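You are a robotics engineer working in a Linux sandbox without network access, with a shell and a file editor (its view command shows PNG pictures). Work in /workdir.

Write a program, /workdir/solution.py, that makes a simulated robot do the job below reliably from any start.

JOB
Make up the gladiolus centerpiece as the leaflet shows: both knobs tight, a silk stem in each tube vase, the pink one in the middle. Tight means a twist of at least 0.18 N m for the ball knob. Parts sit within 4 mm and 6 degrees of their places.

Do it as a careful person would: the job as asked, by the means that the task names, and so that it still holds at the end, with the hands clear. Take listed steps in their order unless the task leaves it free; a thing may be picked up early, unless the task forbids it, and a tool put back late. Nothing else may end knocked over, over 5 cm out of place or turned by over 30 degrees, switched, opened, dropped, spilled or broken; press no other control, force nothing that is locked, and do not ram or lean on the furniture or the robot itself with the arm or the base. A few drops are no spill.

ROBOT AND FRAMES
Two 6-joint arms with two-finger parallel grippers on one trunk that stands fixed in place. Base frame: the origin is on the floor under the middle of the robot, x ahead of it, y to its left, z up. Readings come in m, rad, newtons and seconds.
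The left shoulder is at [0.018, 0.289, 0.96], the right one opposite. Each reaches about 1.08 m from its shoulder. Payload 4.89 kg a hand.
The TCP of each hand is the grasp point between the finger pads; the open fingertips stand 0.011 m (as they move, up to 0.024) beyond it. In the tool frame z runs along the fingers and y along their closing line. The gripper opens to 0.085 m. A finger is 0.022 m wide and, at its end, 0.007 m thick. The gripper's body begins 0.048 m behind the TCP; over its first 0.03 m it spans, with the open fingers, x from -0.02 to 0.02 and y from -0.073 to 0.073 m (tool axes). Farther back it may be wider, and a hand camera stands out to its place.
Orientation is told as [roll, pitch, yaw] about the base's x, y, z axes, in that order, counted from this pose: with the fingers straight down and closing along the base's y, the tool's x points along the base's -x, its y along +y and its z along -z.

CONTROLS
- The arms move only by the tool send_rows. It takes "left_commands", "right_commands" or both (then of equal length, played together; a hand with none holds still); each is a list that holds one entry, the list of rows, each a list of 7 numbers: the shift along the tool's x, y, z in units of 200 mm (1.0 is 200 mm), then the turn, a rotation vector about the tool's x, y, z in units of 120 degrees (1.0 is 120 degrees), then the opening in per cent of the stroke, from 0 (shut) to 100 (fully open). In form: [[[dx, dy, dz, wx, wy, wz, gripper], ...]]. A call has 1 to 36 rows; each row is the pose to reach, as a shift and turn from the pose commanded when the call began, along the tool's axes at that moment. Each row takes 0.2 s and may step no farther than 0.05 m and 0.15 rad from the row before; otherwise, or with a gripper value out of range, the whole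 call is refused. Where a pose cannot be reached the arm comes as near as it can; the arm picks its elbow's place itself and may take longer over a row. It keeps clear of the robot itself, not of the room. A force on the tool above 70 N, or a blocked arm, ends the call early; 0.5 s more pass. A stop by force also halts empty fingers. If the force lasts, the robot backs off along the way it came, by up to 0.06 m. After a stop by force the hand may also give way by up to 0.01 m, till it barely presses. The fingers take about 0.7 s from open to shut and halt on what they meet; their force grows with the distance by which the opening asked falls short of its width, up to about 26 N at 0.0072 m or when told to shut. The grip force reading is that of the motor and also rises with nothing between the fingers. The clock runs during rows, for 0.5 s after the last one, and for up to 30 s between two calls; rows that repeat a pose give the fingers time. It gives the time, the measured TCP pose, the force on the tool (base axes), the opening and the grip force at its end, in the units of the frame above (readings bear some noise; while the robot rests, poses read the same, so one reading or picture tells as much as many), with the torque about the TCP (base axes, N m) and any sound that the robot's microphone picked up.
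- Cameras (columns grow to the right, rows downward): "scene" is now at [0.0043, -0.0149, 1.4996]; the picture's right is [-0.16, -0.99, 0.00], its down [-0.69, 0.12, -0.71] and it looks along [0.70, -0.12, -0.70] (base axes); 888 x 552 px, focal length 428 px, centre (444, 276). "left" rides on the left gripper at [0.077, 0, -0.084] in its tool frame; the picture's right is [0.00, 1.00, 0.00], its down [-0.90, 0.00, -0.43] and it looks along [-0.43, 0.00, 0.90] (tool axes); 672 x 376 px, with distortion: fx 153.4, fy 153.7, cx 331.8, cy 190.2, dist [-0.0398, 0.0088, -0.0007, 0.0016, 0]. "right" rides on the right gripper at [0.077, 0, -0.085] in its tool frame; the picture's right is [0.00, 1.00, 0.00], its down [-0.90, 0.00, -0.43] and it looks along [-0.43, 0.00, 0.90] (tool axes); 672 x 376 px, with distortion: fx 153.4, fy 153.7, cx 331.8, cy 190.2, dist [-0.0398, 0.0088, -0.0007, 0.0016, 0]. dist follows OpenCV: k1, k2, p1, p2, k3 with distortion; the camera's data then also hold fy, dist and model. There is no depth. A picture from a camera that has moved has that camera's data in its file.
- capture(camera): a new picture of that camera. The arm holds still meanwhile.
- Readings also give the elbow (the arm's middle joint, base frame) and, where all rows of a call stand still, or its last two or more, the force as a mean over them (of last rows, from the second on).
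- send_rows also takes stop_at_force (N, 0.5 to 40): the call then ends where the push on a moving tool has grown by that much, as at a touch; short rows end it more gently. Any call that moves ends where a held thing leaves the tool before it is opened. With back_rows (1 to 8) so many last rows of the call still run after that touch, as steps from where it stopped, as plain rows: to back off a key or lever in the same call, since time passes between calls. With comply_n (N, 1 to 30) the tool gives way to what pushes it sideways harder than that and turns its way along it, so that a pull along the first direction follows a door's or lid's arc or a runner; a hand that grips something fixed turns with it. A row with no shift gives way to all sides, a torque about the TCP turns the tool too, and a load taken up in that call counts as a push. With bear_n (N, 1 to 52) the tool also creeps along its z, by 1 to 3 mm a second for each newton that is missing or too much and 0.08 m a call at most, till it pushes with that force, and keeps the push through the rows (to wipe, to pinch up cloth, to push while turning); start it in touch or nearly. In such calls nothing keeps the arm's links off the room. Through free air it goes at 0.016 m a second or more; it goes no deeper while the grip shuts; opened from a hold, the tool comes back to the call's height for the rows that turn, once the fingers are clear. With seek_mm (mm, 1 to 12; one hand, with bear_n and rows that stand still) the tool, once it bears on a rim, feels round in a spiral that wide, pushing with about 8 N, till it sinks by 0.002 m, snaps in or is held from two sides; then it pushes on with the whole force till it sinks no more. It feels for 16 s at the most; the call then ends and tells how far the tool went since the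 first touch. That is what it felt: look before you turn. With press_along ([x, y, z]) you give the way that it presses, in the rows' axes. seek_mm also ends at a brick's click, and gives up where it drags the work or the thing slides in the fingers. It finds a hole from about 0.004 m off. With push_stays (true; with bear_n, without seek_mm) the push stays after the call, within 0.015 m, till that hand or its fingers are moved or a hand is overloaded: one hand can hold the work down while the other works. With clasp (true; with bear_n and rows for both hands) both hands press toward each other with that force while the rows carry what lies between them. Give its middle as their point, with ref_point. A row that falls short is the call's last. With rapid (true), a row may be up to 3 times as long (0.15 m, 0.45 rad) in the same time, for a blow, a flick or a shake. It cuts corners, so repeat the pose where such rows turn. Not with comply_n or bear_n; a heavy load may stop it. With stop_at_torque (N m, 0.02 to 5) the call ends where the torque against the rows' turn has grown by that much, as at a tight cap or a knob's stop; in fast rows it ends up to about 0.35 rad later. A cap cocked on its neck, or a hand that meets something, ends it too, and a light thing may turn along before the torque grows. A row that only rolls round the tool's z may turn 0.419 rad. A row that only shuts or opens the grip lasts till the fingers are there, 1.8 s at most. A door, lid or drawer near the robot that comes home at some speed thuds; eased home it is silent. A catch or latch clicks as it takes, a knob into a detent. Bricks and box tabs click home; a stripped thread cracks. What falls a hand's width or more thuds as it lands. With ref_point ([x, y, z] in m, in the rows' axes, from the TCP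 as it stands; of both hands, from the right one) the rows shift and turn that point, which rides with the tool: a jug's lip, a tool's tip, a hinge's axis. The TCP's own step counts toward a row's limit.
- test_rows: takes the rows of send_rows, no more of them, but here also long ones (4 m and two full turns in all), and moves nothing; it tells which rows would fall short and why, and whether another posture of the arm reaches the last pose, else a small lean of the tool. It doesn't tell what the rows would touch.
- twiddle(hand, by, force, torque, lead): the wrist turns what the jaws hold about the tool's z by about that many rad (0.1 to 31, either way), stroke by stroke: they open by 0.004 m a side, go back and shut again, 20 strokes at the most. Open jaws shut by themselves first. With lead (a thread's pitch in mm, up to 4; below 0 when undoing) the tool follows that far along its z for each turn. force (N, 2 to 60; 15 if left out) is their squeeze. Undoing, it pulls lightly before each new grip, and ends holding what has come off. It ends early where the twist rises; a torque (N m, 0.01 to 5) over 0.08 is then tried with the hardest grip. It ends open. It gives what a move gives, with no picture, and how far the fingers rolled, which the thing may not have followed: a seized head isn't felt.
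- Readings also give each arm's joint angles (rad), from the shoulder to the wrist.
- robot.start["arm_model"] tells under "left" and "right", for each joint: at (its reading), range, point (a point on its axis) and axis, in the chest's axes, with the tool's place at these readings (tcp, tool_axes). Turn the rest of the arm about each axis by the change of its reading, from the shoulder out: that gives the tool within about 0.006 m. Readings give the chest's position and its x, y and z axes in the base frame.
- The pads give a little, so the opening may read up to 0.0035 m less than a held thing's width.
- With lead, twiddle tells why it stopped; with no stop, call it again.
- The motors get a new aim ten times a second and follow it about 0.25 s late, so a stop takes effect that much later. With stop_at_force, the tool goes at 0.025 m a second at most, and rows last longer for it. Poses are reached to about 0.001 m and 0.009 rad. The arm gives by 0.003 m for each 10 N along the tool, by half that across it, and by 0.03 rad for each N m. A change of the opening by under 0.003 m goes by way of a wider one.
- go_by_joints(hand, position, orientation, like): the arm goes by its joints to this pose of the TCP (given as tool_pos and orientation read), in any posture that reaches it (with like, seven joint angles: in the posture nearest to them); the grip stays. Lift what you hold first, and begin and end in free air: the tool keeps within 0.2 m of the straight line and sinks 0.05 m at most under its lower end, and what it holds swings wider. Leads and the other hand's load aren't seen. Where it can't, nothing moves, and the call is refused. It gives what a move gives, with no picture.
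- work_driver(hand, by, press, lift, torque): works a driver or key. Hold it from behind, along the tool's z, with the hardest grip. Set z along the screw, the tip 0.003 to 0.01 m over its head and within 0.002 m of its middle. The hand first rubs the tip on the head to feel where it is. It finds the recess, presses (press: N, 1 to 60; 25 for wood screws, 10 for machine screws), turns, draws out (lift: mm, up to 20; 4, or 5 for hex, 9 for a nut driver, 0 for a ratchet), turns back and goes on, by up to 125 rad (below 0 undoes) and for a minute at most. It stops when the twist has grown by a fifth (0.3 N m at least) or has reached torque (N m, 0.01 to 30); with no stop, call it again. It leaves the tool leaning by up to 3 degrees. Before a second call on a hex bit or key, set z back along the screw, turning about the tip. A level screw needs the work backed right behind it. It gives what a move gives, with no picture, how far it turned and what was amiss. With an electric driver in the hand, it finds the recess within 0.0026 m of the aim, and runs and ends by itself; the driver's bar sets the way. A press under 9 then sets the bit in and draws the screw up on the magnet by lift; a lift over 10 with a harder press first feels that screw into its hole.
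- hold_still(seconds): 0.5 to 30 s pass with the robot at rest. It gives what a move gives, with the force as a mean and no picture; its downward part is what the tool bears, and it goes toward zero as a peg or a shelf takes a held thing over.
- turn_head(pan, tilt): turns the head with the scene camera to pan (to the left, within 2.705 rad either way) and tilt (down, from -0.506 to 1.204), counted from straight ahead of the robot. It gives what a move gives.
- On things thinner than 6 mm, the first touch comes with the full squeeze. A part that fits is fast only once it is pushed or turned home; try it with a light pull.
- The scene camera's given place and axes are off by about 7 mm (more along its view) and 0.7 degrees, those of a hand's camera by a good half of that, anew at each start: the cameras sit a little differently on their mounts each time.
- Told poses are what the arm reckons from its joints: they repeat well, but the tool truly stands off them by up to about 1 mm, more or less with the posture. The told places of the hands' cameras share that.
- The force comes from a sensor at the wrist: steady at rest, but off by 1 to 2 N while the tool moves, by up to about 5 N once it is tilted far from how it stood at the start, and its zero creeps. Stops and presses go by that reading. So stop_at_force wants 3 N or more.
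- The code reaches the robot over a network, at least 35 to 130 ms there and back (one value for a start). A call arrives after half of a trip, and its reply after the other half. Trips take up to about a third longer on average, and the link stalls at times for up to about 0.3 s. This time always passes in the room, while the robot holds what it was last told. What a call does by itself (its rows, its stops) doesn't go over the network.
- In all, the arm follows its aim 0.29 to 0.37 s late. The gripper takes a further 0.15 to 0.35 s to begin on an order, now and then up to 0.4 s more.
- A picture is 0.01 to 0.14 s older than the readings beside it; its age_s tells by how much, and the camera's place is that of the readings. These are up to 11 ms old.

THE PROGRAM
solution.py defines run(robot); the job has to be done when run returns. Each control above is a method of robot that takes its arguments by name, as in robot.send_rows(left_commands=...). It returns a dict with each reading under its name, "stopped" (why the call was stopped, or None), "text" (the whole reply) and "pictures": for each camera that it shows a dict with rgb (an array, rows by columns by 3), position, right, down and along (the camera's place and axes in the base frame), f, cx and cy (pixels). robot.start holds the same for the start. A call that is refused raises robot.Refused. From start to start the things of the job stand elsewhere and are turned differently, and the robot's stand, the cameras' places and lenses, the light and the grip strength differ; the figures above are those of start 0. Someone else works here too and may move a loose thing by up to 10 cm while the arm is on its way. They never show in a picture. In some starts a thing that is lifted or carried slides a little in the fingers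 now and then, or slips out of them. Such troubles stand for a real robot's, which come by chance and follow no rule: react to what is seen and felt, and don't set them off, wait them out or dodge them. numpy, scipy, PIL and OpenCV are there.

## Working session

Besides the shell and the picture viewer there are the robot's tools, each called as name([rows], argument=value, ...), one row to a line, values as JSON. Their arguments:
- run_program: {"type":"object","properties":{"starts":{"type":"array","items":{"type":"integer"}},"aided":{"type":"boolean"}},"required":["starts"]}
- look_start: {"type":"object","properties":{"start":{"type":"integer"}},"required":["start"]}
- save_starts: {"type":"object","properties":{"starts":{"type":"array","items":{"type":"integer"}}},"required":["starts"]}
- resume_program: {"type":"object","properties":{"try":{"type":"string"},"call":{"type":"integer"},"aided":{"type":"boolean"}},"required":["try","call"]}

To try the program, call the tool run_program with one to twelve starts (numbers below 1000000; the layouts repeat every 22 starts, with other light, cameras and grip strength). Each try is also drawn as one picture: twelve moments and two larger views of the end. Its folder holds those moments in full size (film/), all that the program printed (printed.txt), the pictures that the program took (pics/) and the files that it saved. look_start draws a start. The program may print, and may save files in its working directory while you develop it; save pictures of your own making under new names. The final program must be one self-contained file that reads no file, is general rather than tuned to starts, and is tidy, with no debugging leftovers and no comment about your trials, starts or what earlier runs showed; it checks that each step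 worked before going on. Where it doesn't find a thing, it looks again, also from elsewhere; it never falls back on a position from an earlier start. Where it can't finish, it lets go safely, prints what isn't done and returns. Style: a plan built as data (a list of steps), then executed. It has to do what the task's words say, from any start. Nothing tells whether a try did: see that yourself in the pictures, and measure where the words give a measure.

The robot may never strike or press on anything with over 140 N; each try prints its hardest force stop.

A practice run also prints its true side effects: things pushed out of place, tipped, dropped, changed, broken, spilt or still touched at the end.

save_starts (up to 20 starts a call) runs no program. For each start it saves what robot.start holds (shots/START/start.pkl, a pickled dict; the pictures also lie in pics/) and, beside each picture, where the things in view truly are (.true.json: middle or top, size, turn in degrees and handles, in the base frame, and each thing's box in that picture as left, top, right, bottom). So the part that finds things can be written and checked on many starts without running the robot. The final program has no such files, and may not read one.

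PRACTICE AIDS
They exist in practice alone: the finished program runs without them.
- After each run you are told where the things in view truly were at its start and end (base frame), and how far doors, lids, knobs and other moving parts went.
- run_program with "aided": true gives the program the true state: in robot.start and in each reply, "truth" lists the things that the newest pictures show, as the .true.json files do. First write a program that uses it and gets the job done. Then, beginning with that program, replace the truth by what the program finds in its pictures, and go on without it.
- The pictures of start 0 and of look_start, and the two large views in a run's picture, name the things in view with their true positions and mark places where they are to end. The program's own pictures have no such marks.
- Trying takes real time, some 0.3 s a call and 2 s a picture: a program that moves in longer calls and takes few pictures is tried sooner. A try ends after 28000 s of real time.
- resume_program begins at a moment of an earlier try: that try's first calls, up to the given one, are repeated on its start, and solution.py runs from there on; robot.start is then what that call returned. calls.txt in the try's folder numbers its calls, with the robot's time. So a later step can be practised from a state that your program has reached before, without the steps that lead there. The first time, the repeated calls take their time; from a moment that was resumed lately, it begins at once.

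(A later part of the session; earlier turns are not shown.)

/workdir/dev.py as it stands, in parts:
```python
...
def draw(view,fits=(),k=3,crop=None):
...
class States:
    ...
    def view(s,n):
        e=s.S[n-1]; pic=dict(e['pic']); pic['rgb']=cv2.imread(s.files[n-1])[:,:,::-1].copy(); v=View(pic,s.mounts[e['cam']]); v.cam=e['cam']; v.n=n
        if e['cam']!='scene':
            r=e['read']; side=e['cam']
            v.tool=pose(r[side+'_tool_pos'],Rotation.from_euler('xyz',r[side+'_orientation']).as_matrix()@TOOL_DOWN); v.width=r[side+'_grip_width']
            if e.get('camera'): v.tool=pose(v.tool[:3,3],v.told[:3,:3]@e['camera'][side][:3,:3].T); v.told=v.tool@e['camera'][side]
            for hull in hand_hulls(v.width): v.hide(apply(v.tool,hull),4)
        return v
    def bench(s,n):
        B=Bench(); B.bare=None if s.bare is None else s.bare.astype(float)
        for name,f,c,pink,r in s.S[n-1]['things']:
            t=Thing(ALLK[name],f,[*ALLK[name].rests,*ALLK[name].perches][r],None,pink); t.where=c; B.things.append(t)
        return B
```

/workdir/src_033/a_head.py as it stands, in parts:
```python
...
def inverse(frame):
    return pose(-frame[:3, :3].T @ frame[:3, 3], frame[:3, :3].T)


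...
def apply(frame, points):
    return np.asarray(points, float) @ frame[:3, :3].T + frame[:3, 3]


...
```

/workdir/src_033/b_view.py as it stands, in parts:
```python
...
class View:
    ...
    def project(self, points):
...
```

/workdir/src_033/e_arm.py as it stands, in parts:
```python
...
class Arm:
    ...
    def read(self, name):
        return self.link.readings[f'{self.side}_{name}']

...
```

run_program(starts=[14,15,19,21,0,1,2,3,4,16])

```text
start 14: the program ran to its end; ended at 1096 s after 329 calls; force stops 0; side effects: none; picture: runs/033_start14/film.png
truly, at the start (base frame, m): vase stand base middle [0.867, -0.196, 0.804], turned -175.0 degrees; top rail middle [0.807, 0.084, 0.746], turned -1.0 degrees; tube vase middle [0.646, 0.167, 0.812], turned -178.0 degrees; silk gladiolus middle [0.811, -0.428, 0.776], turned -90.0 degrees; tube vase middle [0.984, 0.134, 0.812], turned 1.0 degrees; silk gladiolus middle [0.811, -0.503, 0.776], turned -90.0 degrees; tube vase middle [0.831, -0.014, 0.812], turned 56.0 degrees; silk gladiolus middle [0.811, -0.353, 0.776], turned -90.0 degrees; ball knob middle [0.689, 0.02, 0.757], turned -87.0 degrees; ball knob middle [0.737, 0.355, 0.757], turned 47.0 degrees; post cap middle [0.77, -0.61, 0.758], turned -90.0 degrees
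truly, at the end (base frame, m): vase stand base middle [0.783, -0.196, 0.804], turned 165.0 degrees; top rail middle [0.783, -0.197, 0.854], turned -15.0 degrees; tube vase middle [0.851, -0.215, 0.824], turned -178.0 degrees; silk gladiolus middle [0.861, -0.214, 0.939], turned -67.0 degrees; tube vase middle [0.716, -0.178, 0.824], turned -29.0 degrees; silk gladiolus middle [0.793, -0.195, 0.938], turned -77.0 degrees; tube vase middle [0.783, -0.196, 0.824], turned 102.0 degrees; silk gladiolus middle [0.72, -0.17, 0.939], turned -88.0 degrees; ball knob middle [0.897, -0.227, 0.877], turned -81.0 degrees; ball knob middle [0.67, -0.166, 0.877], turned -64.0 degrees
truly, parts that move: blue mailer right inner wall turns from 90 (shut) to 0 (open) degrees: -0 at the start, -0 to -0 on the way, -0 at the end; blue mailer right wall top turns from 90 (shut) to 0 (open) degrees: -0 at the start, -0 to -0 on the way, -0 at the end; blue mailer right outer wall turns from 90 (shut) to 0 (open) degrees: -0 at the start, -0 to -0 on the way, -0 at the end; blue mailer right front ear turns from 90 (shut) to 0 (open) degrees: -0 at the start, -0 to -0 on the way, -0 at the end; blue mailer right back ear turns from 90 (shut) to 0 (open) degrees: 0 at the start, 0 to 0 on the way, 0 at the end
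The centerpiece is made up.
end t1096 cpu 47 calls 329 pics 77

start 15: the program ran to its end; ended at 1134 s after 402 calls; force stops 0; side effects: none; picture: runs/033_start15/film.png
truly, at the start (base frame, m): vase stand base middle [0.801, -0.276, 0.804], turned 25.0 degrees; top rail middle [0.866, -0.087, 0.746], turned 16.0 degrees; tube vase middle [0.648, -0.027, 0.812], turned 165.0 degrees; silk gladiolus middle [0.824, -0.5, 0.776], turned -90.0 degrees; tube vase middle [0.956, 0.03, 0.812], turned 145.0 degrees; silk gladiolus middle [0.824, -0.575, 0.776], turned -90.0 degrees; tube vase middle [0.868, 0.017, 0.812], turned -179.0 degrees; silk gladiolus middle [0.824, -0.425, 0.776], turned -90.0 degrees; ball knob middle [0.795, 0.175, 0.757], turned 120.0 degrees; ball knob middle [0.726, 0.008, 0.757], turned -23.0 degrees; garage door remote middle [0.76, 0.34, 0.748], turned 7.0 degrees; stem rest middle [0.816, -0.5, 0.759], turned -90.0 degrees; tube holder middle [0.86, 0.095, 0.753], turned -90.0 degrees
truly, at the end (base frame, m): vase stand base middle [0.8, -0.272, 0.804], turned 23.0 degrees; top rail middle [0.801, -0.273, 0.854], turned 23.0 degrees; tube vase middle [0.865, -0.245, 0.824], turned 113.0 degrees; silk gladiolus middle [0.876, -0.243, 0.938], turned -99.0 degrees; tube vase middle [0.736, -0.3, 0.824], turned 110.0 degrees; silk gladiolus middle [0.808, -0.267, 0.939], turned -98.0 degrees; tube vase middle [0.8, -0.272, 0.824], turned 114.0 degrees; silk gladiolus middle [0.743, -0.291, 0.938], turned -65.0 degrees; ball knob middle [0.692, -0.319, 0.877], turned 19.0 degrees; ball knob middle [0.909, -0.226, 0.877], turned -175.0 degrees
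truly, parts that move: blue mailer right inner wall turns from 90 (shut) to 0 (open) degrees: -0 at the start, -0 to -0 on the way, -0 at the end; blue mailer right wall top turns from 90 (shut) to 0 (open) degrees: -0 at the start, -0 to -0 on the way, -0 at the end; blue mailer right outer wall turns from 90 (shut) to 0 (open) degrees: -0 at the start, -0 to -0 on the way, -0 at the end; blue mailer right front ear turns from 90 (shut) to 0 (open) degrees: -0 at the start, -0 to -0 on the way, -0 at the end; blue mailer right back ear turns from 90 (shut) to 0 (open) degrees: 0 at the start, 0 to 0 on the way, 0 at the end
The centerpiece is made up.
end t1134 cpu 64 calls 402 pics 77

start 19: the program ran to its end; ended at 1256 s after 413 calls; force stops 0; side effects: none; picture: runs/033_start19/film.png
truly, at the start (base frame, m): vase stand base middle [0.811, -0.122, 0.804], turned -87.0 degrees; top rail middle [0.7, -0.109, 0.746], turned -99.0 degrees; tube vase middle [0.731, 0.189, 0.812], turned 54.0 degrees; silk gladiolus middle [0.91, -0.423, 0.776], turned -93.0 degrees; tube vase middle [0.894, 0.104, 0.812], turned -89.0 degrees; silk gladiolus middle [0.907, -0.498, 0.776], turned -93.0 degrees; tube vase middle [0.92, -0.177, 0.812], turned 179.0 degrees; silk gladiolus middle [0.914, -0.348, 0.776], turned -93.0 degrees; ball knob middle [0.639, 0.144, 0.757], turned 59.0 degrees; ball knob middle [0.682, 0.354, 0.757], turned -72.0 degrees; stem rest middle [0.902, -0.423, 0.759], turned -93.0 degrees; post cap middle [0.77, -0.61, 0.758], turned -90.0 degrees; tube holder middle [0.86, 0.195, 0.753], turned -90.0 degrees; garage door remote middle [0.76, 0.44, 0.748], turned 7.0 degrees; sign arm middle [0.81, -0.69, 0.763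], turned 0.0 degrees
truly, at the end (base frame, m): vase stand base middle [0.809, -0.126, 0.804], turned -88.0 degrees; top rail middle [0.81, -0.126, 0.854], turned -88.0 degrees; tube vase middle [0.81, -0.126, 0.824], turned 10.0 degrees; silk gladiolus middle [0.82, -0.188, 0.938], turned -84.0 degrees; tube vase middle [0.812, -0.195, 0.824], turned -42.0 degrees; silk gladiolus middle [0.82, -0.125, 0.938], turned -92.0 degrees; tube vase middle [0.807, -0.055, 0.824], turned -134.0 degrees; silk gladiolus middle [0.802, -0.06, 0.939], turned -5.0 degrees; ball knob middle [0.805, -0.008, 0.877], turned -36.0 degrees; ball knob middle [0.814, -0.243, 0.877], turned -92.0 degrees
truly, parts that move: blue mailer right inner wall turns from 90 (shut) to 0 (open) degrees: -0 at the start, -0 to -0 on the way, -0 at the end; blue mailer right wall top turns from 90 (shut) to 0 (open) degrees: -0 at the start, -0 to -0 on the way, -0 at the end; blue mailer right outer wall turns from 90 (shut) to 0 (open) degrees: -0 at the start, -0 to -0 on the way, -0 at the end; blue mailer right front ear turns from 90 (shut) to 0 (open) degrees: -0 at the start, -0 to -0 on the way, -0 at the end; blue mailer right back ear turns from 90 (shut) to 0 (open) degrees: 0 at the start, 0 to 0 on the way, 0 at the end
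put a white stem in the far vase: the stem does not go into its vase
put a white stem in the far vase: the stem does not go into its vase
The centerpiece is made up.
end t1256 cpu 49 calls 413 pics 98

start 21: the program ran to its end; ended at 1092 s after 336 calls; force stops 0; side effects: none; picture: runs/033_start21/film.png
truly, at the start (base frame, m): vase stand base middle [0.825, -0.194, 0.804], turned 179.0 degrees; top rail middle [0.931, 0.299, 0.746], turned 166.0 degrees; tube vase middle [0.825, 0.098, 0.812], turned 23.0 degrees; silk gladiolus middle [0.851, -0.407, 0.776], turned -81.0 degrees; tube vase middle [0.86, -0.017, 0.812], turned -98.0 degrees; silk gladiolus middle [0.863, -0.481, 0.776], turned -81.0 degrees; tube vase middle [1.001, 0.206, 0.812], turned 101.0 degrees; silk gladiolus middle [0.839, -0.333, 0.776], turned -81.0 degrees; ball knob middle [0.716, 0.287, 0.757], turned -177.0 degrees; ball knob middle [0.755, -0.051, 0.757], turned -121.0 degrees; garage door remote middle [0.76, 0.44, 0.748], turned 7.0 degrees; blue mailer right inner wall middle [0.745, 0.543, 0.741], turned to -0.0 degrees (shut 90.0, open 0.0); blue mailer right wall top middle [0.745, 0.575, 0.741], turned to -0.0 degrees (shut 90.0, open 0.0); tube holder middle [0.86, 0.195, 0.753], turned -90.0 degrees; blue mailer right front ear middle [0.671, 0.62, 0.741], turned to -0.0 degrees (shut 90.0, open 0.0)
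truly, at the end (base frame, m): vase stand base middle [0.772, -0.195, 0.804], turned 169.0 degrees; top rail middle [0.771, -0.194, 0.854], turned 169.0 degrees; tube vase middle [0.772, -0.194, 0.824], turned 57.0 degrees; silk gladiolus middle [0.709, -0.185, 0.939], turned -75.0 degrees; tube vase middle [0.84, -0.208, 0.825], turned -95.0 degrees; silk gladiolus middle [0.78, -0.186, 0.938], turned -71.0 degrees; tube vase middle [0.702, -0.181, 0.824], turned 75.0 degrees; silk gladiolus middle [0.842, -0.198, 0.939], turned -34.0 degrees; ball knob middle [0.656, -0.172, 0.877], turned 91.0 degrees
truly, parts that move: blue mailer right inner wall turns from 90 (shut) to 0 (open) degrees: -0 at the start, -0 to -0 on the way, -0 at the end; blue mailer right wall top turns from 90 (shut) to 0 (open) degrees: -0 at the start, -0 to -0 on the way, -0 at the end; blue mailer right front ear turns from 90 (shut) to 0 (open) degrees: -0 at the start, -0 to -0 on the way, -0 at the end; blue mailer right outer wall turns from 90 (shut) to 0 (open) degrees: -0 at the start, -0 to -0 on the way, -0 at the end; blue mailer right back ear turns from 90 (shut) to 0 (open) degrees: 0 at the start, 0 to 0 on the way, 0 at the end; blue mailer right lid wing turns from 90 (shut) to 0 (open) degrees: 0 at the start, 0 to 0 on the way, 0 at the end
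The centerpiece is made up.
end t1091 cpu 37 calls 336 pics 79

start 0: the program ran to its end; ended at 1050 s after 342 calls; force stops 0; side effects: none; picture: runs/033_start0/film.png
truly, at the start (base frame, m): vase stand base middle [0.824, -0.288, 0.804], turned 2.0 degrees; top rail middle [0.86, -0.182, 0.746], turned 173.0 degrees; tube vase middle [0.66, 0.052, 0.812], turned -74.0 degrees; silk gladiolus middle [0.819, -0.533, 0.776], turned -83.0 degrees; tube vase middle [0.796, 0.188, 0.812], turned -80.0 degrees; silk gladiolus middle [0.828, -0.608, 0.776], turned -83.0 degrees; tube vase middle [0.831, -0.01, 0.812], turned 17.0 degrees; silk gladiolus middle [0.809, -0.459, 0.776], turned -83.0 degrees; ball knob middle [0.652, -0.099, 0.757], turned 46.0 degrees; ball knob middle [0.732, 0.186, 0.757], turned 175.0 degrees
truly, at the end (base frame, m): vase stand base middle [0.792, -0.288, 0.804], turned -8.0 degrees; top rail middle [0.792, -0.287, 0.854], turned 172.0 degrees; tube vase middle [0.861, -0.297, 0.824], turned -67.0 degrees; silk gladiolus middle [0.729, -0.271, 0.939], turned -90.0 degrees; tube vase middle [0.723, -0.278, 0.824], turned -109.0 degrees; silk gladiolus middle [0.798, -0.279, 0.939], turned -59.0 degrees; tube vase middle [0.792, -0.288, 0.824], turned 76.0 degrees; silk gladiolus middle [0.863, -0.287, 0.939], turned -51.0 degrees; ball knob middle [0.675, -0.272, 0.877], turned 120.0 degrees
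truly, parts that move: blue mailer right inner wall turns from 90 (shut) to 0 (open) degrees: -0 at the start, -0 to -0 on the way, -0 at the end; blue mailer right wall top turns from 90 (shut) to 0 (open) degrees: -0 at the start, -0 to -0 on the way, -0 at the end; blue mailer right outer wall turns from 90 (shut) to 0 (open) degrees: -0 at the start, -0 to -0 on the way, -0 at the end; blue mailer right front ear turns from 90 (shut) to 0 (open) degrees: -0 at the start, -0 to -0 on the way, -0 at the end; blue mailer right back ear turns from 90 (shut) to 0 (open) degrees: 0 at the start, 0 to 0 on the way, 0 at the end
The centerpiece is made up.
end t1050 cpu 34 calls 342 pics 77

start 1: the program ran to its end; ended at 1055 s after 340 calls; force stops 0; side effects: none; picture: runs/033_start1/film.png
truly, at the start (base frame, m): vase stand base middle [0.76, -0.173, 0.804], turned 44.0 degrees; top rail middle [0.79, 0.003, 0.746], turned 3.0 degrees; tube vase middle [0.674, 0.214, 0.812], turned 87.0 degrees; silk gladiolus middle [0.827, -0.484, 0.776], turned -81.0 degrees; tube vase middle [0.827, 0.229, 0.812], turned 173.0 degrees; silk gladiolus middle [0.839, -0.558, 0.776], turned -81.0 degrees; tube vase middle [0.975, 0.004, 0.812], turned -166.0 degrees; silk gladiolus middle [0.816, -0.41, 0.776], turned -81.0 degrees; ball knob middle [0.769, 0.214, 0.757], turned -154.0 degrees; ball knob middle [0.703, 0.108, 0.757], turned -91.0 degrees; garage door remote middle [0.76, 0.39, 0.748], turned 7.0 degrees; blue mailer right inner wall middle [0.745, 0.493, 0.741], turned to -0.0 degrees (shut 90.0, open 0.0); blue mailer right wall top middle [0.745, 0.525, 0.741], turned to -0.0 degrees (shut 90.0, open 0.0); blue mailer right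 front ear middle [0.671, 0.57, 0.741], turned to -0.0 degrees (shut 90.0, open 0.0); blue mailer right outer wall middle [0.745, 0.557, 0.741], turned to -0.0 degrees (shut 90.0, open 0.0); tube holder middle [0.86, 0.145, 0.753], turned -90.0 degrees
truly, at the end (base frame, m): vase stand base middle [0.76, -0.171, 0.804], turned 43.0 degrees; top rail middle [0.76, -0.171, 0.854], turned 43.0 degrees; tube vase middle [0.812, -0.123, 0.824], turned 42.0 degrees; silk gladiolus middle [0.822, -0.121, 0.938], turned -105.0 degrees; tube vase middle [0.759, -0.171, 0.824], turned 119.0 degrees; silk gladiolus middle [0.765, -0.162, 0.938], turned -65.0 degrees; tube vase middle [0.708, -0.219, 0.824], turned -169.0 degrees; silk gladiolus middle [0.713, -0.209, 0.938], turned -49.0 degrees; ball knob middle [0.673, -0.251, 0.877], turned 63.0 degrees; ball knob middle [0.847, -0.091, 0.877], turned 169.0 degrees
truly, parts that move: blue mailer right inner wall turns from 90 (shut) to 0 (open) degrees: -0 at the start, -0 to -0 on the way, -0 at the end; blue mailer right wall top turns from 90 (shut) to 0 (open) degrees: -0 at the start, -0 to -0 on the way, -0 at the end; blue mailer right front ear turns from 90 (shut) to 0 (open) degrees: -0 at the start, -0 to -0 on the way, -0 at the end; blue mailer right outer wall turns from 90 (shut) to 0 (open) degrees: -0 at the start, -0 to -0 on the way, -0 at the end; blue mailer right back ear turns from 90 (shut) to 0 (open) degrees: 0 at the start, 0 to 0 on the way, 0 at the end
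The centerpiece is made up.
end t1055 cpu 32 calls 340 pics 77

start 2: the program ran to its end; ended at 2216 s after 686 calls; force stops 0; side effects: none; picture: runs/033_start2/film.png
truly, at the start (base frame, m): vase stand base middle [0.83, -0.169, 0.804], turned 170.0 degrees; top rail middle [0.834, 0.08, 0.746], turned 3.0 degrees; tube vase middle [0.665, 0.078, 0.812], turned 105.0 degrees; silk gladiolus middle [0.877, -0.394, 0.776], turned -96.0 degrees; tube vase middle [0.778, -0.016, 0.812], turned 2.0 degrees; silk gladiolus middle [0.869, -0.468, 0.776], turned -96.0 degrees; tube vase middle [0.946, -0.031, 0.812], turned 129.0 degrees; silk gladiolus middle [0.885, -0.319, 0.776], turned -96.0 degrees; ball knob middle [0.745, 0.265, 0.757], turned -120.0 degrees; ball knob middle [0.801, 0.275, 0.757], turned 5.0 degrees; tube holder middle [0.86, 0.195, 0.753], turned -90.0 degrees; garage door remote middle [0.76, 0.44, 0.748], turned 7.0 degrees; stem rest middle [0.869, -0.393, 0.759], turned -96.0 degrees
truly, at the end (base frame, m): vase stand base middle [0.776, -0.167, 0.804], turned 160.0 degrees; top rail middle [0.775, -0.168, 0.854], turned -20.0 degrees; tube vase middle [0.841, -0.192, 0.824], turned 101.0 degrees; silk gladiolus middle [0.877, -0.394, 0.776], turned -96.0 degrees; tube vase middle [0.775, -0.168, 0.824], turned 41.0 degrees; silk gladiolus middle [0.869, -0.468, 0.776], turned -96.0 degrees; tube vase middle [0.71, -0.143, 0.838], turned 120.0 degrees; silk gladiolus middle [0.885, -0.319, 0.776], turned -96.0 degrees; ball knob middle [0.665, -0.128, 0.877], turned 94.0 degrees; ball knob middle [0.887, -0.207, 0.877], turned 114.0 degrees
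truly, parts that move: blue mailer right inner wall turns from 90 (shut) to 0 (open) degrees: -0 at the start, -0 to -0 on the way, -0 at the end; blue mailer right wall top turns from 90 (shut) to 0 (open) degrees: -0 at the start, -0 to -0 on the way, -0 at the end; blue mailer right outer wall turns from 90 (shut) to 0 (open) degrees: -0 at the start, -0 to -0 on the way, -0 at the end; blue mailer right front ear turns from 90 (shut) to 0 (open) degrees: -0 at the start, -0 to -0 on the way, -0 at the end; blue mailer right back ear turns from 90 (shut) to 0 (open) degrees: 0 at the start, 0 to 0 on the way, 0 at the end; blue mailer right lid wing turns from 90 (shut) to 0 (open) degrees: 0 at the start, 0 to 0 on the way, 0 at the end; blue mailer tuck flap turns from 90 (shut) to 0 (open) degrees: -0 at the start, -0 to -0 on the way, -0 at the end
screw a knob onto the far post: the knob is not where it was
stand a tube vase in the near hole: the tube vase does not show in its seat
stand a tube vase in the near hole: no such tube vase is in sight
stand a tube vase in the near hole: no hand can get at the tube vase
stand a tube vase in the near hole: no such tube vase is in sight
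stand a tube vase in the near hole: no such tube vase is in sight
stand a tube vase in the near hole: no such tube vase is in sight
stand a tube vase in the near hole: no such tube vase is in sight
stand a tube vase in the near hole: no such tube vase is in sight
stand a tube vase in the near hole: no such tube vase is in sight
stand a tube vase in the near hole: no such tube vase is in sight
stand a tube vase in the near hole: no such tube vase is in sight
stand a tube vase in the near hole: no such tube vase is in sight
stand a tube vase in the near hole: no such tube vase is in sight
stand a tube vase in the near hole: no such tube vase is in sight
stand a tube vase in the near hole: no such tube vase is in sight
stand a tube vase in the near hole: no such tube vase is in sight
Not done: stand a tube vase in the near hole; put a white stem in the far vase; put the pink stem in the middle vase; put a white stem in the near vase; clear the hands and look the centerpiece over
end t2216 cpu 413 calls 686 pics 213

start 3: the program ran to its end; ended at 1140 s after 392 calls; force stops 0; side effects: none; picture: runs/033_start3/film.png
truly, at the start (base frame, m): vase stand base middle [0.869, -0.225, 0.804], turned -11.0 degrees; top rail middle [0.65, 0.059, 0.746], turned 95.0 degrees; tube vase middle [0.906, -0.037, 0.818], turned -79.0 degrees; silk gladiolus middle [0.805, -0.525, 0.776], turned -93.0 degrees; tube vase middle [0.877, 0.15, 0.812], turned 160.0 degrees; silk gladiolus middle [0.802, -0.6, 0.776], turned -93.0 degrees; tube vase middle [0.826, 0.156, 0.812], turned 43.0 degrees; silk gladiolus middle [0.809, -0.45, 0.776], turned -93.0 degrees; ball knob middle [0.787, 0.077, 0.757], turned -116.0 degrees; ball knob middle [0.835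, -0.115, 0.757], turned -117.0 degrees; stem rest middle [0.797, -0.525, 0.759], turned -93.0 degrees; garage door remote middle [0.76, 0.34, 0.748], turned 7.0 degrees
truly, at the end (base frame, m): vase stand base middle [0.807, -0.24, 0.804], turned -31.0 degrees; top rail middle [0.807, -0.241, 0.854], turned -31.0 degrees; tube vase middle [0.867, -0.277, 0.824], turned -96.0 degrees; silk gladiolus middle [0.872, -0.268, 0.939], turned -61.0 degrees; tube vase middle [0.748, -0.205, 0.824], turned 115.0 degrees; silk gladiolus middle [0.817, -0.235, 0.938], turned -88.0 degrees; tube vase middle [0.808, -0.24, 0.824], turned 88.0 degrees; silk gladiolus middle [0.751, -0.212, 0.939], turned -98.0 degrees; ball knob middle [0.706, -0.179, 0.877], turned -112.0 degrees; ball knob middle [0.908, -0.301, 0.877], turned -99.0 degrees
truly, parts that move: blue mailer right inner wall turns from 90 (shut) to 0 (open) degrees: -0 at the start, -0 to -0 on the way, -0 at the end; blue mailer right wall top turns from 90 (shut) to 0 (open) degrees: -0 at the start, -0 to -0 on the way, -0 at the end; blue mailer right outer wall turns from 90 (shut) to 0 (open) degrees: -0 at the start, -0 to -0 on the way, -0 at the end; blue mailer right front ear turns from 90 (shut) to 0 (open) degrees: -0 at the start, -0 to -0 on the way, -0 at the end; blue mailer right back ear turns from 90 (shut) to 0 (open) degrees: 0 at the start, 0 to 0 on the way, 0 at the end; blue mailer right lid wing turns from 90 (shut) to 0 (open) degrees: 0 at the start, 0 to 0 on the way, 0 at the end
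set the rail on the posts: the rail has slipped out of the right hand
The centerpiece is made up.
end t1140 cpu 47 calls 392 pics 90

start 4: the program ran to its end; ended at 1076 s after 332 calls; force stops 0; side effects: none; picture: runs/033_start4/film.png
truly, at the start (base frame, m): vase stand base middle [0.777, -0.061, 0.804], turned -162.0 degrees; top rail middle [0.875, 0.17, 0.746], turned -3.0 degrees; tube vase middle [0.659, 0.251, 0.812], turned 83.0 degrees; silk gladiolus middle [0.819, -0.321, 0.776], turned -90.0 degrees; tube vase middle [0.84, 0.239, 0.812], turned 42.0 degrees; silk gladiolus middle [0.818, -0.396, 0.776], turned -90.0 degrees; tube vase middle [0.86, 0.397, 0.812], turned 91.0 degrees; silk gladiolus middle [0.819, -0.246, 0.776], turned -90.0 degrees; ball knob middle [0.79, 0.358, 0.757], turned 26.0 degrees; ball knob middle [0.721, 0.285, 0.757], turned -77.0 degrees; garage door remote middle [0.76, 0.54, 0.748], turned 7.0 degrees; blue mailer right inner wall middle [0.745, 0.643, 0.741], turned to -0.0 degrees (shut 90.0, open 0.0); tube holder middle [0.86, 0.295, 0.753], turned -90.0 degrees; blue mailer right wall top middle [0.745, 0.675, 0.741], turned to -0.0 degrees (shut 90.0, open 0.0); stem rest middle [0.811, -0.321, 0.759], turned -90.0 degrees; blue mailer right front ear middle [0.671, 0.72, 0.741], turned to -0.0 degrees (shut 90.0, open 0.0)
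truly, at the end (base frame, m): vase stand base middle [0.757, -0.039, 0.804], turned -125.0 degrees; top rail middle [0.757, -0.04, 0.854], turned 55.0 degrees; tube vase middle [0.797, 0.018, 0.824], turned 48.0 degrees; silk gladiolus middle [0.802, 0.026, 0.939], turned -76.0 degrees; tube vase middle [0.757, -0.04, 0.824], turned 9.0 degrees; silk gladiolus middle [0.761, -0.03, 0.938], turned -70.0 degrees; tube vase middle [0.717, -0.097, 0.824], turned 85.0 degrees; silk gladiolus middle [0.719, -0.087, 0.939], turned -29.0 degrees; ball knob middle [0.825, 0.057, 0.877], turned -102.0 degrees; ball knob middle [0.689, -0.136, 0.877], turned -117.0 degrees
truly, parts that move: blue mailer right inner wall turns from 90 (shut) to 0 (open) degrees: -0 at the start, -0 to -0 on the way, -0 at the end; blue mailer right wall top turns from 90 (shut) to 0 (open) degrees: -0 at the start, -0 to -0 on the way, -0 at the end; blue mailer right front ear turns from 90 (shut) to 0 (open) degrees: -0 at the start, -0 to -0 on the way, -0 at the end; blue mailer right outer wall turns from 90 (shut) to 0 (open) degrees: -0 at the start, -0 to -0 on the way, -0 at the end; blue mailer right back ear turns from 90 (shut) to 0 (open) degrees: 0 at the start, 0 to 0 on the way, 0 at the end
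The centerpiece is made up.
end t1076 cpu 34 calls 332 pics 77

start 16: the program ran to its end; ended at 1089 s after 337 calls; force stops 0; side effects: none; picture: runs/033_start16/film.png
truly, at the start (base frame, m): vase stand base middle [0.943, -0.157, 0.804], turned -119.0 degrees; top rail middle [0.774, -0.054, 0.746], turned -91.0 degrees; tube vase middle [0.889, 0.09, 0.812], turned -17.0 degrees; silk gladiolus middle [0.861, -0.446, 0.776], turned -93.0 degrees; tube vase middle [0.873, 0.207, 0.812], turned -88.0 degrees; silk gladiolus middle [0.857, -0.521, 0.776], turned -93.0 degrees; tube vase middle [0.807, 0.245, 0.812], turned -151.0 degrees; silk gladiolus middle [0.865, -0.371, 0.776], turned -93.0 degrees; ball knob middle [0.688, -0.209, 0.757], turned -49.0 degrees; ball knob middle [0.706, -0.079, 0.757], turned 110.0 degrees; garage door remote middle [0.81, 0.39, 0.748], turned 7.0 degrees; blue mailer right inner wall middle [0.795, 0.493, 0.741], turned to -0.0 degrees (shut 90.0, open 0.0); tube holder middle [0.91, 0.145, 0.753], turned -90.0 degrees; blue mailer right wall top middle [0.795, 0.525, 0.741], turned to -0.0 degrees (shut 90.0, open 0.0); blue mailer right front ear middle [0.721, 0.57, 0.741], turned to -0.0 degrees (shut 90.0, open 0.0); blue mailer right outer wall middle [0.795, 0.557, 0.741], turned to -0.0 degrees (shut 90.0, open 0.0)
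truly, at the end (base frame, m): vase stand base middle [0.868, -0.155, 0.804], turned -74.0 degrees; top rail middle [0.868, -0.155, 0.854], turned 106.0 degrees; tube vase middle [0.848, -0.088, 0.824], turned -62.0 degrees; silk gladiolus middle [0.897, -0.216, 0.938], turned -62.0 degrees; tube vase middle [0.887, -0.222, 0.824], turned -178.0 degrees; silk gladiolus middle [0.878, -0.151, 0.938], turned -70.0 degrees; tube vase middle [0.868, -0.154, 0.824], turned -164.0 degrees; silk gladiolus middle [0.859, -0.09, 0.938], turned -94.0 degrees; ball knob middle [0.835, -0.041, 0.877], turned -53.0 degrees; ball knob middle [0.901, -0.268, 0.877], turned -76.0 degrees
truly, parts that move: blue mailer right inner wall turns from 90 (shut) to 0 (open) degrees: -0 at the start, -0 to -0 on the way, -0 at the end; blue mailer right wall top turns from 90 (shut) to 0 (open) degrees: -0 at the start, -0 to -0 on the way, -0 at the end; blue mailer right front ear turns from 90 (shut) to 0 (open) degrees: -0 at the start, -0 to -0 on the way, -0 at the end; blue mailer right outer wall turns from 90 (shut) to 0 (open) degrees: -0 at the start, -0 to -0 on the way, -0 at the end; blue mailer right back ear turns from 90 (shut) to 0 (open) degrees: 0 at the start, 0 to 0 on the way, 0 at the end
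The centerpiece is made up.
end t1088 cpu 46 calls 337 pics 77
```

```bash
cd /workdir; grep -n -A62 "STEP stand a tube vase in the near" runs/033_start2/log.txt | cut -c1-200; echo; grep -A42 "STEP put a white stem in the far" runs/033_start19/log.txt | cut -c1-160; grep JUMP runs/033*/log.txt | cut -c1-150
```

```text
145: 994.6 STEP stand a tube vase in the near hole call 301 cpu 49
146- 994.6  take tube vase right c1.8 p0.60 x-0.003 r0.00 (0.9469 -0.0315 0.7400 y0.0) -> (0.7135 -0.1429 0.7526 y159.3) cpu 49
147- 998.6   confirm p66 tube vase True a0.58 n100 d1.6 (0.9484 -0.0312 0.7400 y0.0)
148-1007.1   confirm p67 tube vase True a0.70 n118 d0.4 (0.9483 -0.0308 0.7400 y0.0)
149-1011.9   gripped w0.0248 30.1 [-0.2  1.7  1.3] call 310
150-1015.2   in hand p68 a0.80 n86 [-1.1  0.4  1.5] [ 2. -1. -0.] 
151-1021.4   in hand p69 a0.94 n84 [-1.1  0.4  1.3] [ 3.  0. -0.] 
152-1021.4   confirm p69 stand True a0.84 n146 d0.9 (0.7789 -0.1681 0.7407 y159.1)
153-1025.6   in hand p70 a0.63 n85 [-4.9  0.4  5.6] [ 2. 86.  0.] JUMP
154-1025.6   confirm p70 stand True a0.81 n118 d0.1 (0.7789 -0.1681 0.7406 y159.1)
155-1036.5   lower to 0.096: False 0.0957 [-0.1  2.   0.3]
156-1036.5   in hand p71 a0.88 n57 [-1.   0.4  8.2] [ 2. 56.  0.] 
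157-1036.5   confirm p71 stand True a0.85 n100 d0.9 (0.7783 -0.1678 0.7406 y159.2)
158-1046.0   lower to 0.031: True 0.0333 [1.1 2.2 1.6]
159-1048.3   lower to 0.008: True 0.0334 [-0.2  2.   1.4]
160-1051.6   lower to 0.008: True 0.0334 [0.8 1.5 1.8]
161-1054.9   lower to 0.008: True 0.0336 [0.5 1.7 1.3]
162-1058.2   lower to 0.008: True 0.0335 [-0.3  1.3  1.2]
163-1061.5   lower to 0.008: True 0.0332 [-0.2  1.5  0.3]
164-1064.8   lower to 0.008: True 0.0335 [-0.8  1.5  1. ]
165-1068.0   lower to 0.008: True 0.0335 [-0.9  1.9  1.3]
166-1071.2   lower to 0.008: True 0.0363 [-0.1  2.1 -0.4]
167-1074.3   lower to 0.008: True 0.0385 [0.1 2.  0.4]
168-1077.5   lower to 0.008: True 0.0397 [-0.5  2.5 -2. ]
169-1081.2   lower to 0.008: True 0.0338 [0.  2.5 1.7]
170-1082.3   lower to 0.008: True 0.0338 [0.  2.2 1.9]
171-1090.0   in hand p72 a0.49 n62 [-0.6 -0.1 -5.4] [-0.  5. -0.] 
172-1091.3   lower to 0.008: True 0.0282 [-0.5  1.1  1.3]
173-1098.8   in hand p73 a0.55 n64 [-1.4 -0.2 -6.4] [-1. 12.  0.] 
174-1100.2   lower to 0.008: True 0.0271 [0.  1.8 0.5]
175-1105.7   in hand p74 a0.59 n62 [-0.5 -0.  -6. ] [ 0.  6. -0.] 
176-1107.0   lower to 0.008: True 0.0278 [0.4 1.8 1.4]
177-1113.4   in hand p75 a0.52 n63 [-0.9  0.  -6.1] [ 0. 11.  0.] 
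178-1114.8   lower to 0.008: True 0.0277 [0.2 1.8 2.5]
179-1120.0   in hand p76 a0.54 n61 [-0.8  0.2 -6.2] [1. 7. 0.] 
180-1125.9   in place p77 tube vase False a0.26 n71 [ 0.7 -2.4  0.8] a0.26 n73 [ 1.  -2.2  7.9] a0.24 n74 [-0.7  0.7 11.8]
181-stand a tube vase in the near hole: the tube vase does not show in its seat
182-   best stand 0.50 ('(0.7755 -0.1678 0.7403 y160.0)', 0) 
183-1177.5   in place p86 tube vase False a0.25 n290 [ 0.1 -2.6  2.4] a0.30 n296 [-0.1 -2.6  7.4] a0.31 n345 [ 0.  -0.5 14.3]
184-   best tube holder 0.77 ('(0.8605 0.1945 0.7398 y-0.0)', 0) 
185-   best tube vase 0.00 None 
186-   best tube vase 0.00 None 
187-   best stem 0.75 ('(0.6990 -0.3757 0.7774 b-7 t0.00)', 0) 
188-   best stem 0.75 ('(0.7069 -0.3013 0.7774 b-6 t0.00)', 0) 
189-   best stem 0.68 ('(0.6909 -0.4506 0.7773 b-7 t0.00)', 0) PINK
190-stand a tube vase in the near hole: no such tube vase is in sight
191-   best stand 0.46 ('(0.7755 -0.1678 0.7404 y160.0)', 0) 
192-1246.5   in place p95 tube vase False a0.17 n324 [-0.5 -0.7 -1.1] a0.23 n349 [-0.5 -0.4  9. ] a0.29 n350 [-1.  -3.  13.2]
193-   best tube holder 0.79 ('(0.8602 0.1945 0.7398 y-0.0)', 0) 
194-   best tube vase 0.00 None 
195-   best tube vase 0.31 ('(1.1016 0.5934 0.7447 b-137 t0.44)', 4) 
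196-   best stem 0.72 ('(0.7069 -0.3010 0.7773 b-7 t0.00)', 0) 
197-   best stem 0.62 ('(0.6991 -0.3764 0.7772 b-6 t0.00)', 0) 
198-   best stem 0.61 ('(0.6914 -0.4506 0.7771 b-6 t0.00)', 0) PINK
199-1246.5  take tube vase left c2.2 p0.60 x-0.003 r0.00 (1.1016 0.5934 0.7447 b-137 t0.44) -> (0.7097 -0.1439 0.7524 y160.0) cpu 93
200-1272.3   confirm p96 tube vase False a0.02 n101 d0.0 (1.1016 0.5934 0.7447 b-137 t0.44)
201-   best tube vase 0.47 ('(1.1149 0.6770 0.7525 b-90 t0.00)', 1) 
202-   best tube vase 0.00 None 
203-stand a tube vase in the near hole: no hand can get at the tube vase
204-   best stand 0.50 ('(0.7756 -0.1680 0.7401 y160.0)', 0) 
205-1330.4   in place p105 tube vase False a0.20 n385 [-0.6 -1.1  0.3] a0.40 n429 [-2.3 -4.9 12.5] a0.31 n416 [-1.1 -2.7 12.5]
206-   best tube holder 0.78 ('(0.8605 0.1944 0.7398 y-0.1)', 0) 
207-   best tube vase 0.00 None 

 928.5 STEP put a white stem in the far vase call 280 cpu 32
 928.5  take stem right c2.1 p1.42 x-0.008 r0.00 (0.7350 -0.3408 0.7772 b-3 t0.00) -> (0.8079 -0.0559 0.7770 y-87.8) cpu 32
 933.6   confirm p56 stem True a0.93 n68 d1.0 (0.7343 -0.3401 0.7772 b-3 t0.00)
 938.5   confirm p57 stem True a0.93 n68 d0.9 (0.7336 -0.3401 0.7773 b-3 t0.00)
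 943.6   gripped w0.0075 23.4 [ 0.3  0.5 -0.2] call 286
 947.0   in hand p58 a0.92 n44 [-0.   0.6  0. ] [ 1. -1. -0.] 
 953.1   in hand p59 a0.92 n44 [0.  0.6 0. ] [ 1.  2. -0.] 
 953.1   confirm p59 stand True a0.85 n92 d1.6 (0.8097 -0.1265 0.7400 y-88.0)
 958.2   in hand p60 a0.73 n52 [ 13.4   0.8 -11.8] [   2. -104.   -0.] JUMP
 962.9   lower to 0.037: True 0.1424 [-3.5 -1.5  3.8]
 967.8   lower to 0.197: False 0.1971 [-3.4 -1.5  1.7]
 967.8   in hand p61 a0.89 n50 [-2.3 -0.2  0.1] [-1.  9. -0.] 
put a white stem in the far vase: the stem does not go into its vase
 967.8   in hand p62 a0.89 n50 [-2.1 -0.1  0.1] [-1.  8. -0.] 
 972.8   in hand p63 a0.90 n48 [-3.3 -0.2  0.1] [-1. 13. -0.] 
 972.8   confirm p63 stand True a0.91 n91 d0.4 (0.8101 -0.1264 0.7400 y-88.0)
 977.5   in hand p64 a0.85 n50 [-1.6 -0.2  0. ] [-2.  6. -0.] 
 987.2   lower to 0.037: True 0.1199 [-3.3 -1.5  3.5]
 992.1   lower to 0.197: False 0.1970 [-3.4 -1.5  2.2]
 992.1   in hand p65 a0.88 n48 [-1.6 -0.   0. ] [-0.  7. -0.] 
put a white stem in the far vase: the stem does not go into its vase
1003.2   in hand p66 a0.88 n48 [-3.3  0.1  0.1] [ 1. 13.  0.] 
1011.9   lower to -0.004: True 0.0065 [ 0.   0.1 -0.1]
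   best stand 0.59 ('(0.8100 -0.1263 0.7397 y92.0)', 0) 
    stalk 0.08
    stalk None
    stalk 0.03
    stalk None
    stalk -0.0
    stalk None
    stalk 0.05
    stalk None
    stalk 0.08
1070.3   in place p75 stem False
   best tube holder 0.82 ('(0.8601 0.1949 0.7397 y0.0)', 0) 
   best stem 0.79 ('(0.7311 -0.4159 0.7770 b-3 t0.00)', 0) 
   best stem 0.81 ('(0.7273 -0.4908 0.7770 b-3 t0.00)', 0) PINK
   best stem 0.56 ('(0.7626 -0.0314 0.7771 b104 t0.00)', 0) 
1070.3  take stem left c1.2 p1.27 x-0.008 r0.00 (0.7626 -0.0314 0.7771 b104 t0.00) -> (0.8075 -0.0564 0.7767 y-88.0) cpu 44
1083.7   confirm p76 stem True a0.83 n68 d16.2 (0.7549 -0.0331 0.7771 b100 t0.00)
1083.7  take stem left c1.2 p1.27 x-0.008 r0.00 (0.7549 -0.0331 0.7771 b100 t0.00) -> (0.8075 -0.0564 0.7767 y-88.0) cpu 44
1086.3   confirm p77 stem True a0.83 n68 d0.1 (0.7548 -0.0331 0.7771 b100 t0.00)
1093.8   confirm p78 stem True a0.76 n68 d0.4 (0.7549 -0.0331 0.7771 b100 t0.00)
runs/033_start19/log.txt: 958.2   in hand p60 a0.73 n52 [ 13.4   0.8 -11.8] [   2. -104.   -0.] JUMP
runs/033_start19/log.txt:1102.2   in hand p79 a0.71 n52 [-11.2   0.8 -11.3] [ 4. 70.  0.] JUMP
runs/033_start2/log.txt:1025.6   in hand p70 a0.63 n85 [-4.9  0.4  5.6] [ 2. 86.  0.] JUMP
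```

```bash
cd /workdir && cat > t63.py <<'E'
exec(open('dev.py').read())
import sys
S=States(sys.argv[1]); ims=[]; crop=tuple(map(int,sys.argv[3].split(','))); k=int(sys.argv[4])
for n in map(int,sys.argv[2].split(',')):
    v=S.view(n); B=S.bench(n); im=draw(v,k=k,crop=crop); im2=im.copy()
    for t in B.things:
        if t.where in('left','right'):
            for q in v.project(apply(t.frame,t.kind.outline(apply(inverse(t.frame),v.eye))[:,:3])): cv2.circle(im2,(int((q[0]+.5-crop[0])*k),int((q[1]+.5-crop[1])*k)),1,(0,0,255),-1)
    cv2.putText(im,'p%d'%n,(5,20),0,.6,(0,255,255),2); ims.append(np.vstack([im,im2]))
cv2.imwrite('v/a.png',np.hstack(ims))
E
python3 t63.py 033_start2 69,70,71,72,77 290,150,375,300 4
```

```text
(no output)
```

View /workdir/v/a.png

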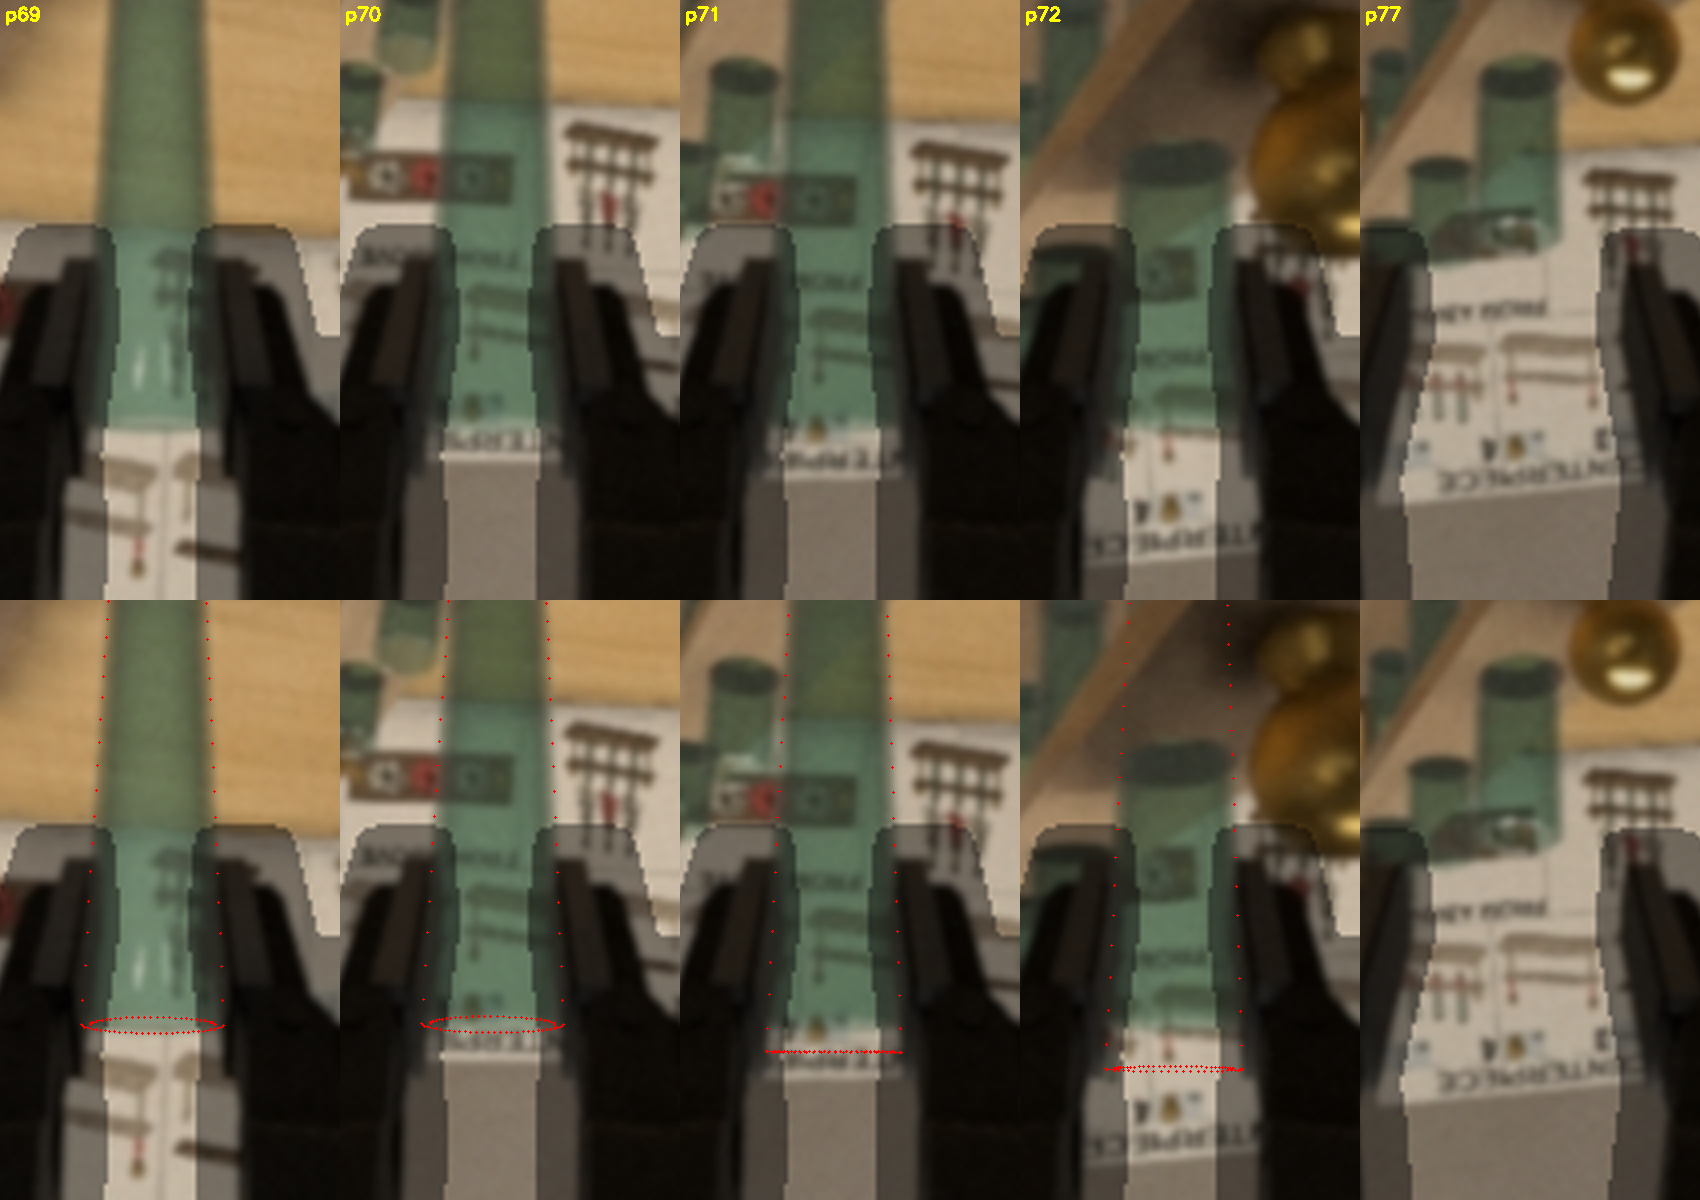

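```bash
cd /workdir && python3 t63.py 033_start19 59,60,61,64,78,79 280,0,385,280 2;  grep -A9 "confirm p78" runs/033_start19/log.txt | cut -c1-160
```

```text
1093.8   confirm p78 stem True a0.76 n68 d0.4 (0.7549 -0.0331 0.7771 b100 t0.00)
1098.8   gripped w0.0075 23.9 [ 0.6 -0.3 -0.9] call 348
1102.2   in hand p79 a0.71 n52 [-11.2   0.8 -11.3] [ 4. 70.  0.] JUMP
1111.2   in hand p80 a0.93 n50 [-11.3   0.8 -11.3] [ 4. 72.  0.] 
1111.2   confirm p80 stand True a0.90 n103 d0.9 (0.8101 -0.1255 0.7398 y-88.0)
1115.9   in hand p81 a0.91 n50 [-10.6   0.8 -11.4] [ 4. 68.  0.] 
1129.7   lower to 0.037: False 0.0367 [-1.5  1.7 -1. ]
1129.7   in hand p82 a0.00 n1 [-10.6   0.8 -11.4] [ 4. 68.  0.] 
1129.7   in place p82 tube vase True a0.69 n57 [-0.1  1.   1.8] a0.73 n34 [0.2 1.  6. ] a0.72 n32 [ 0.2  1.  14. ]
    stalk 0.67
```

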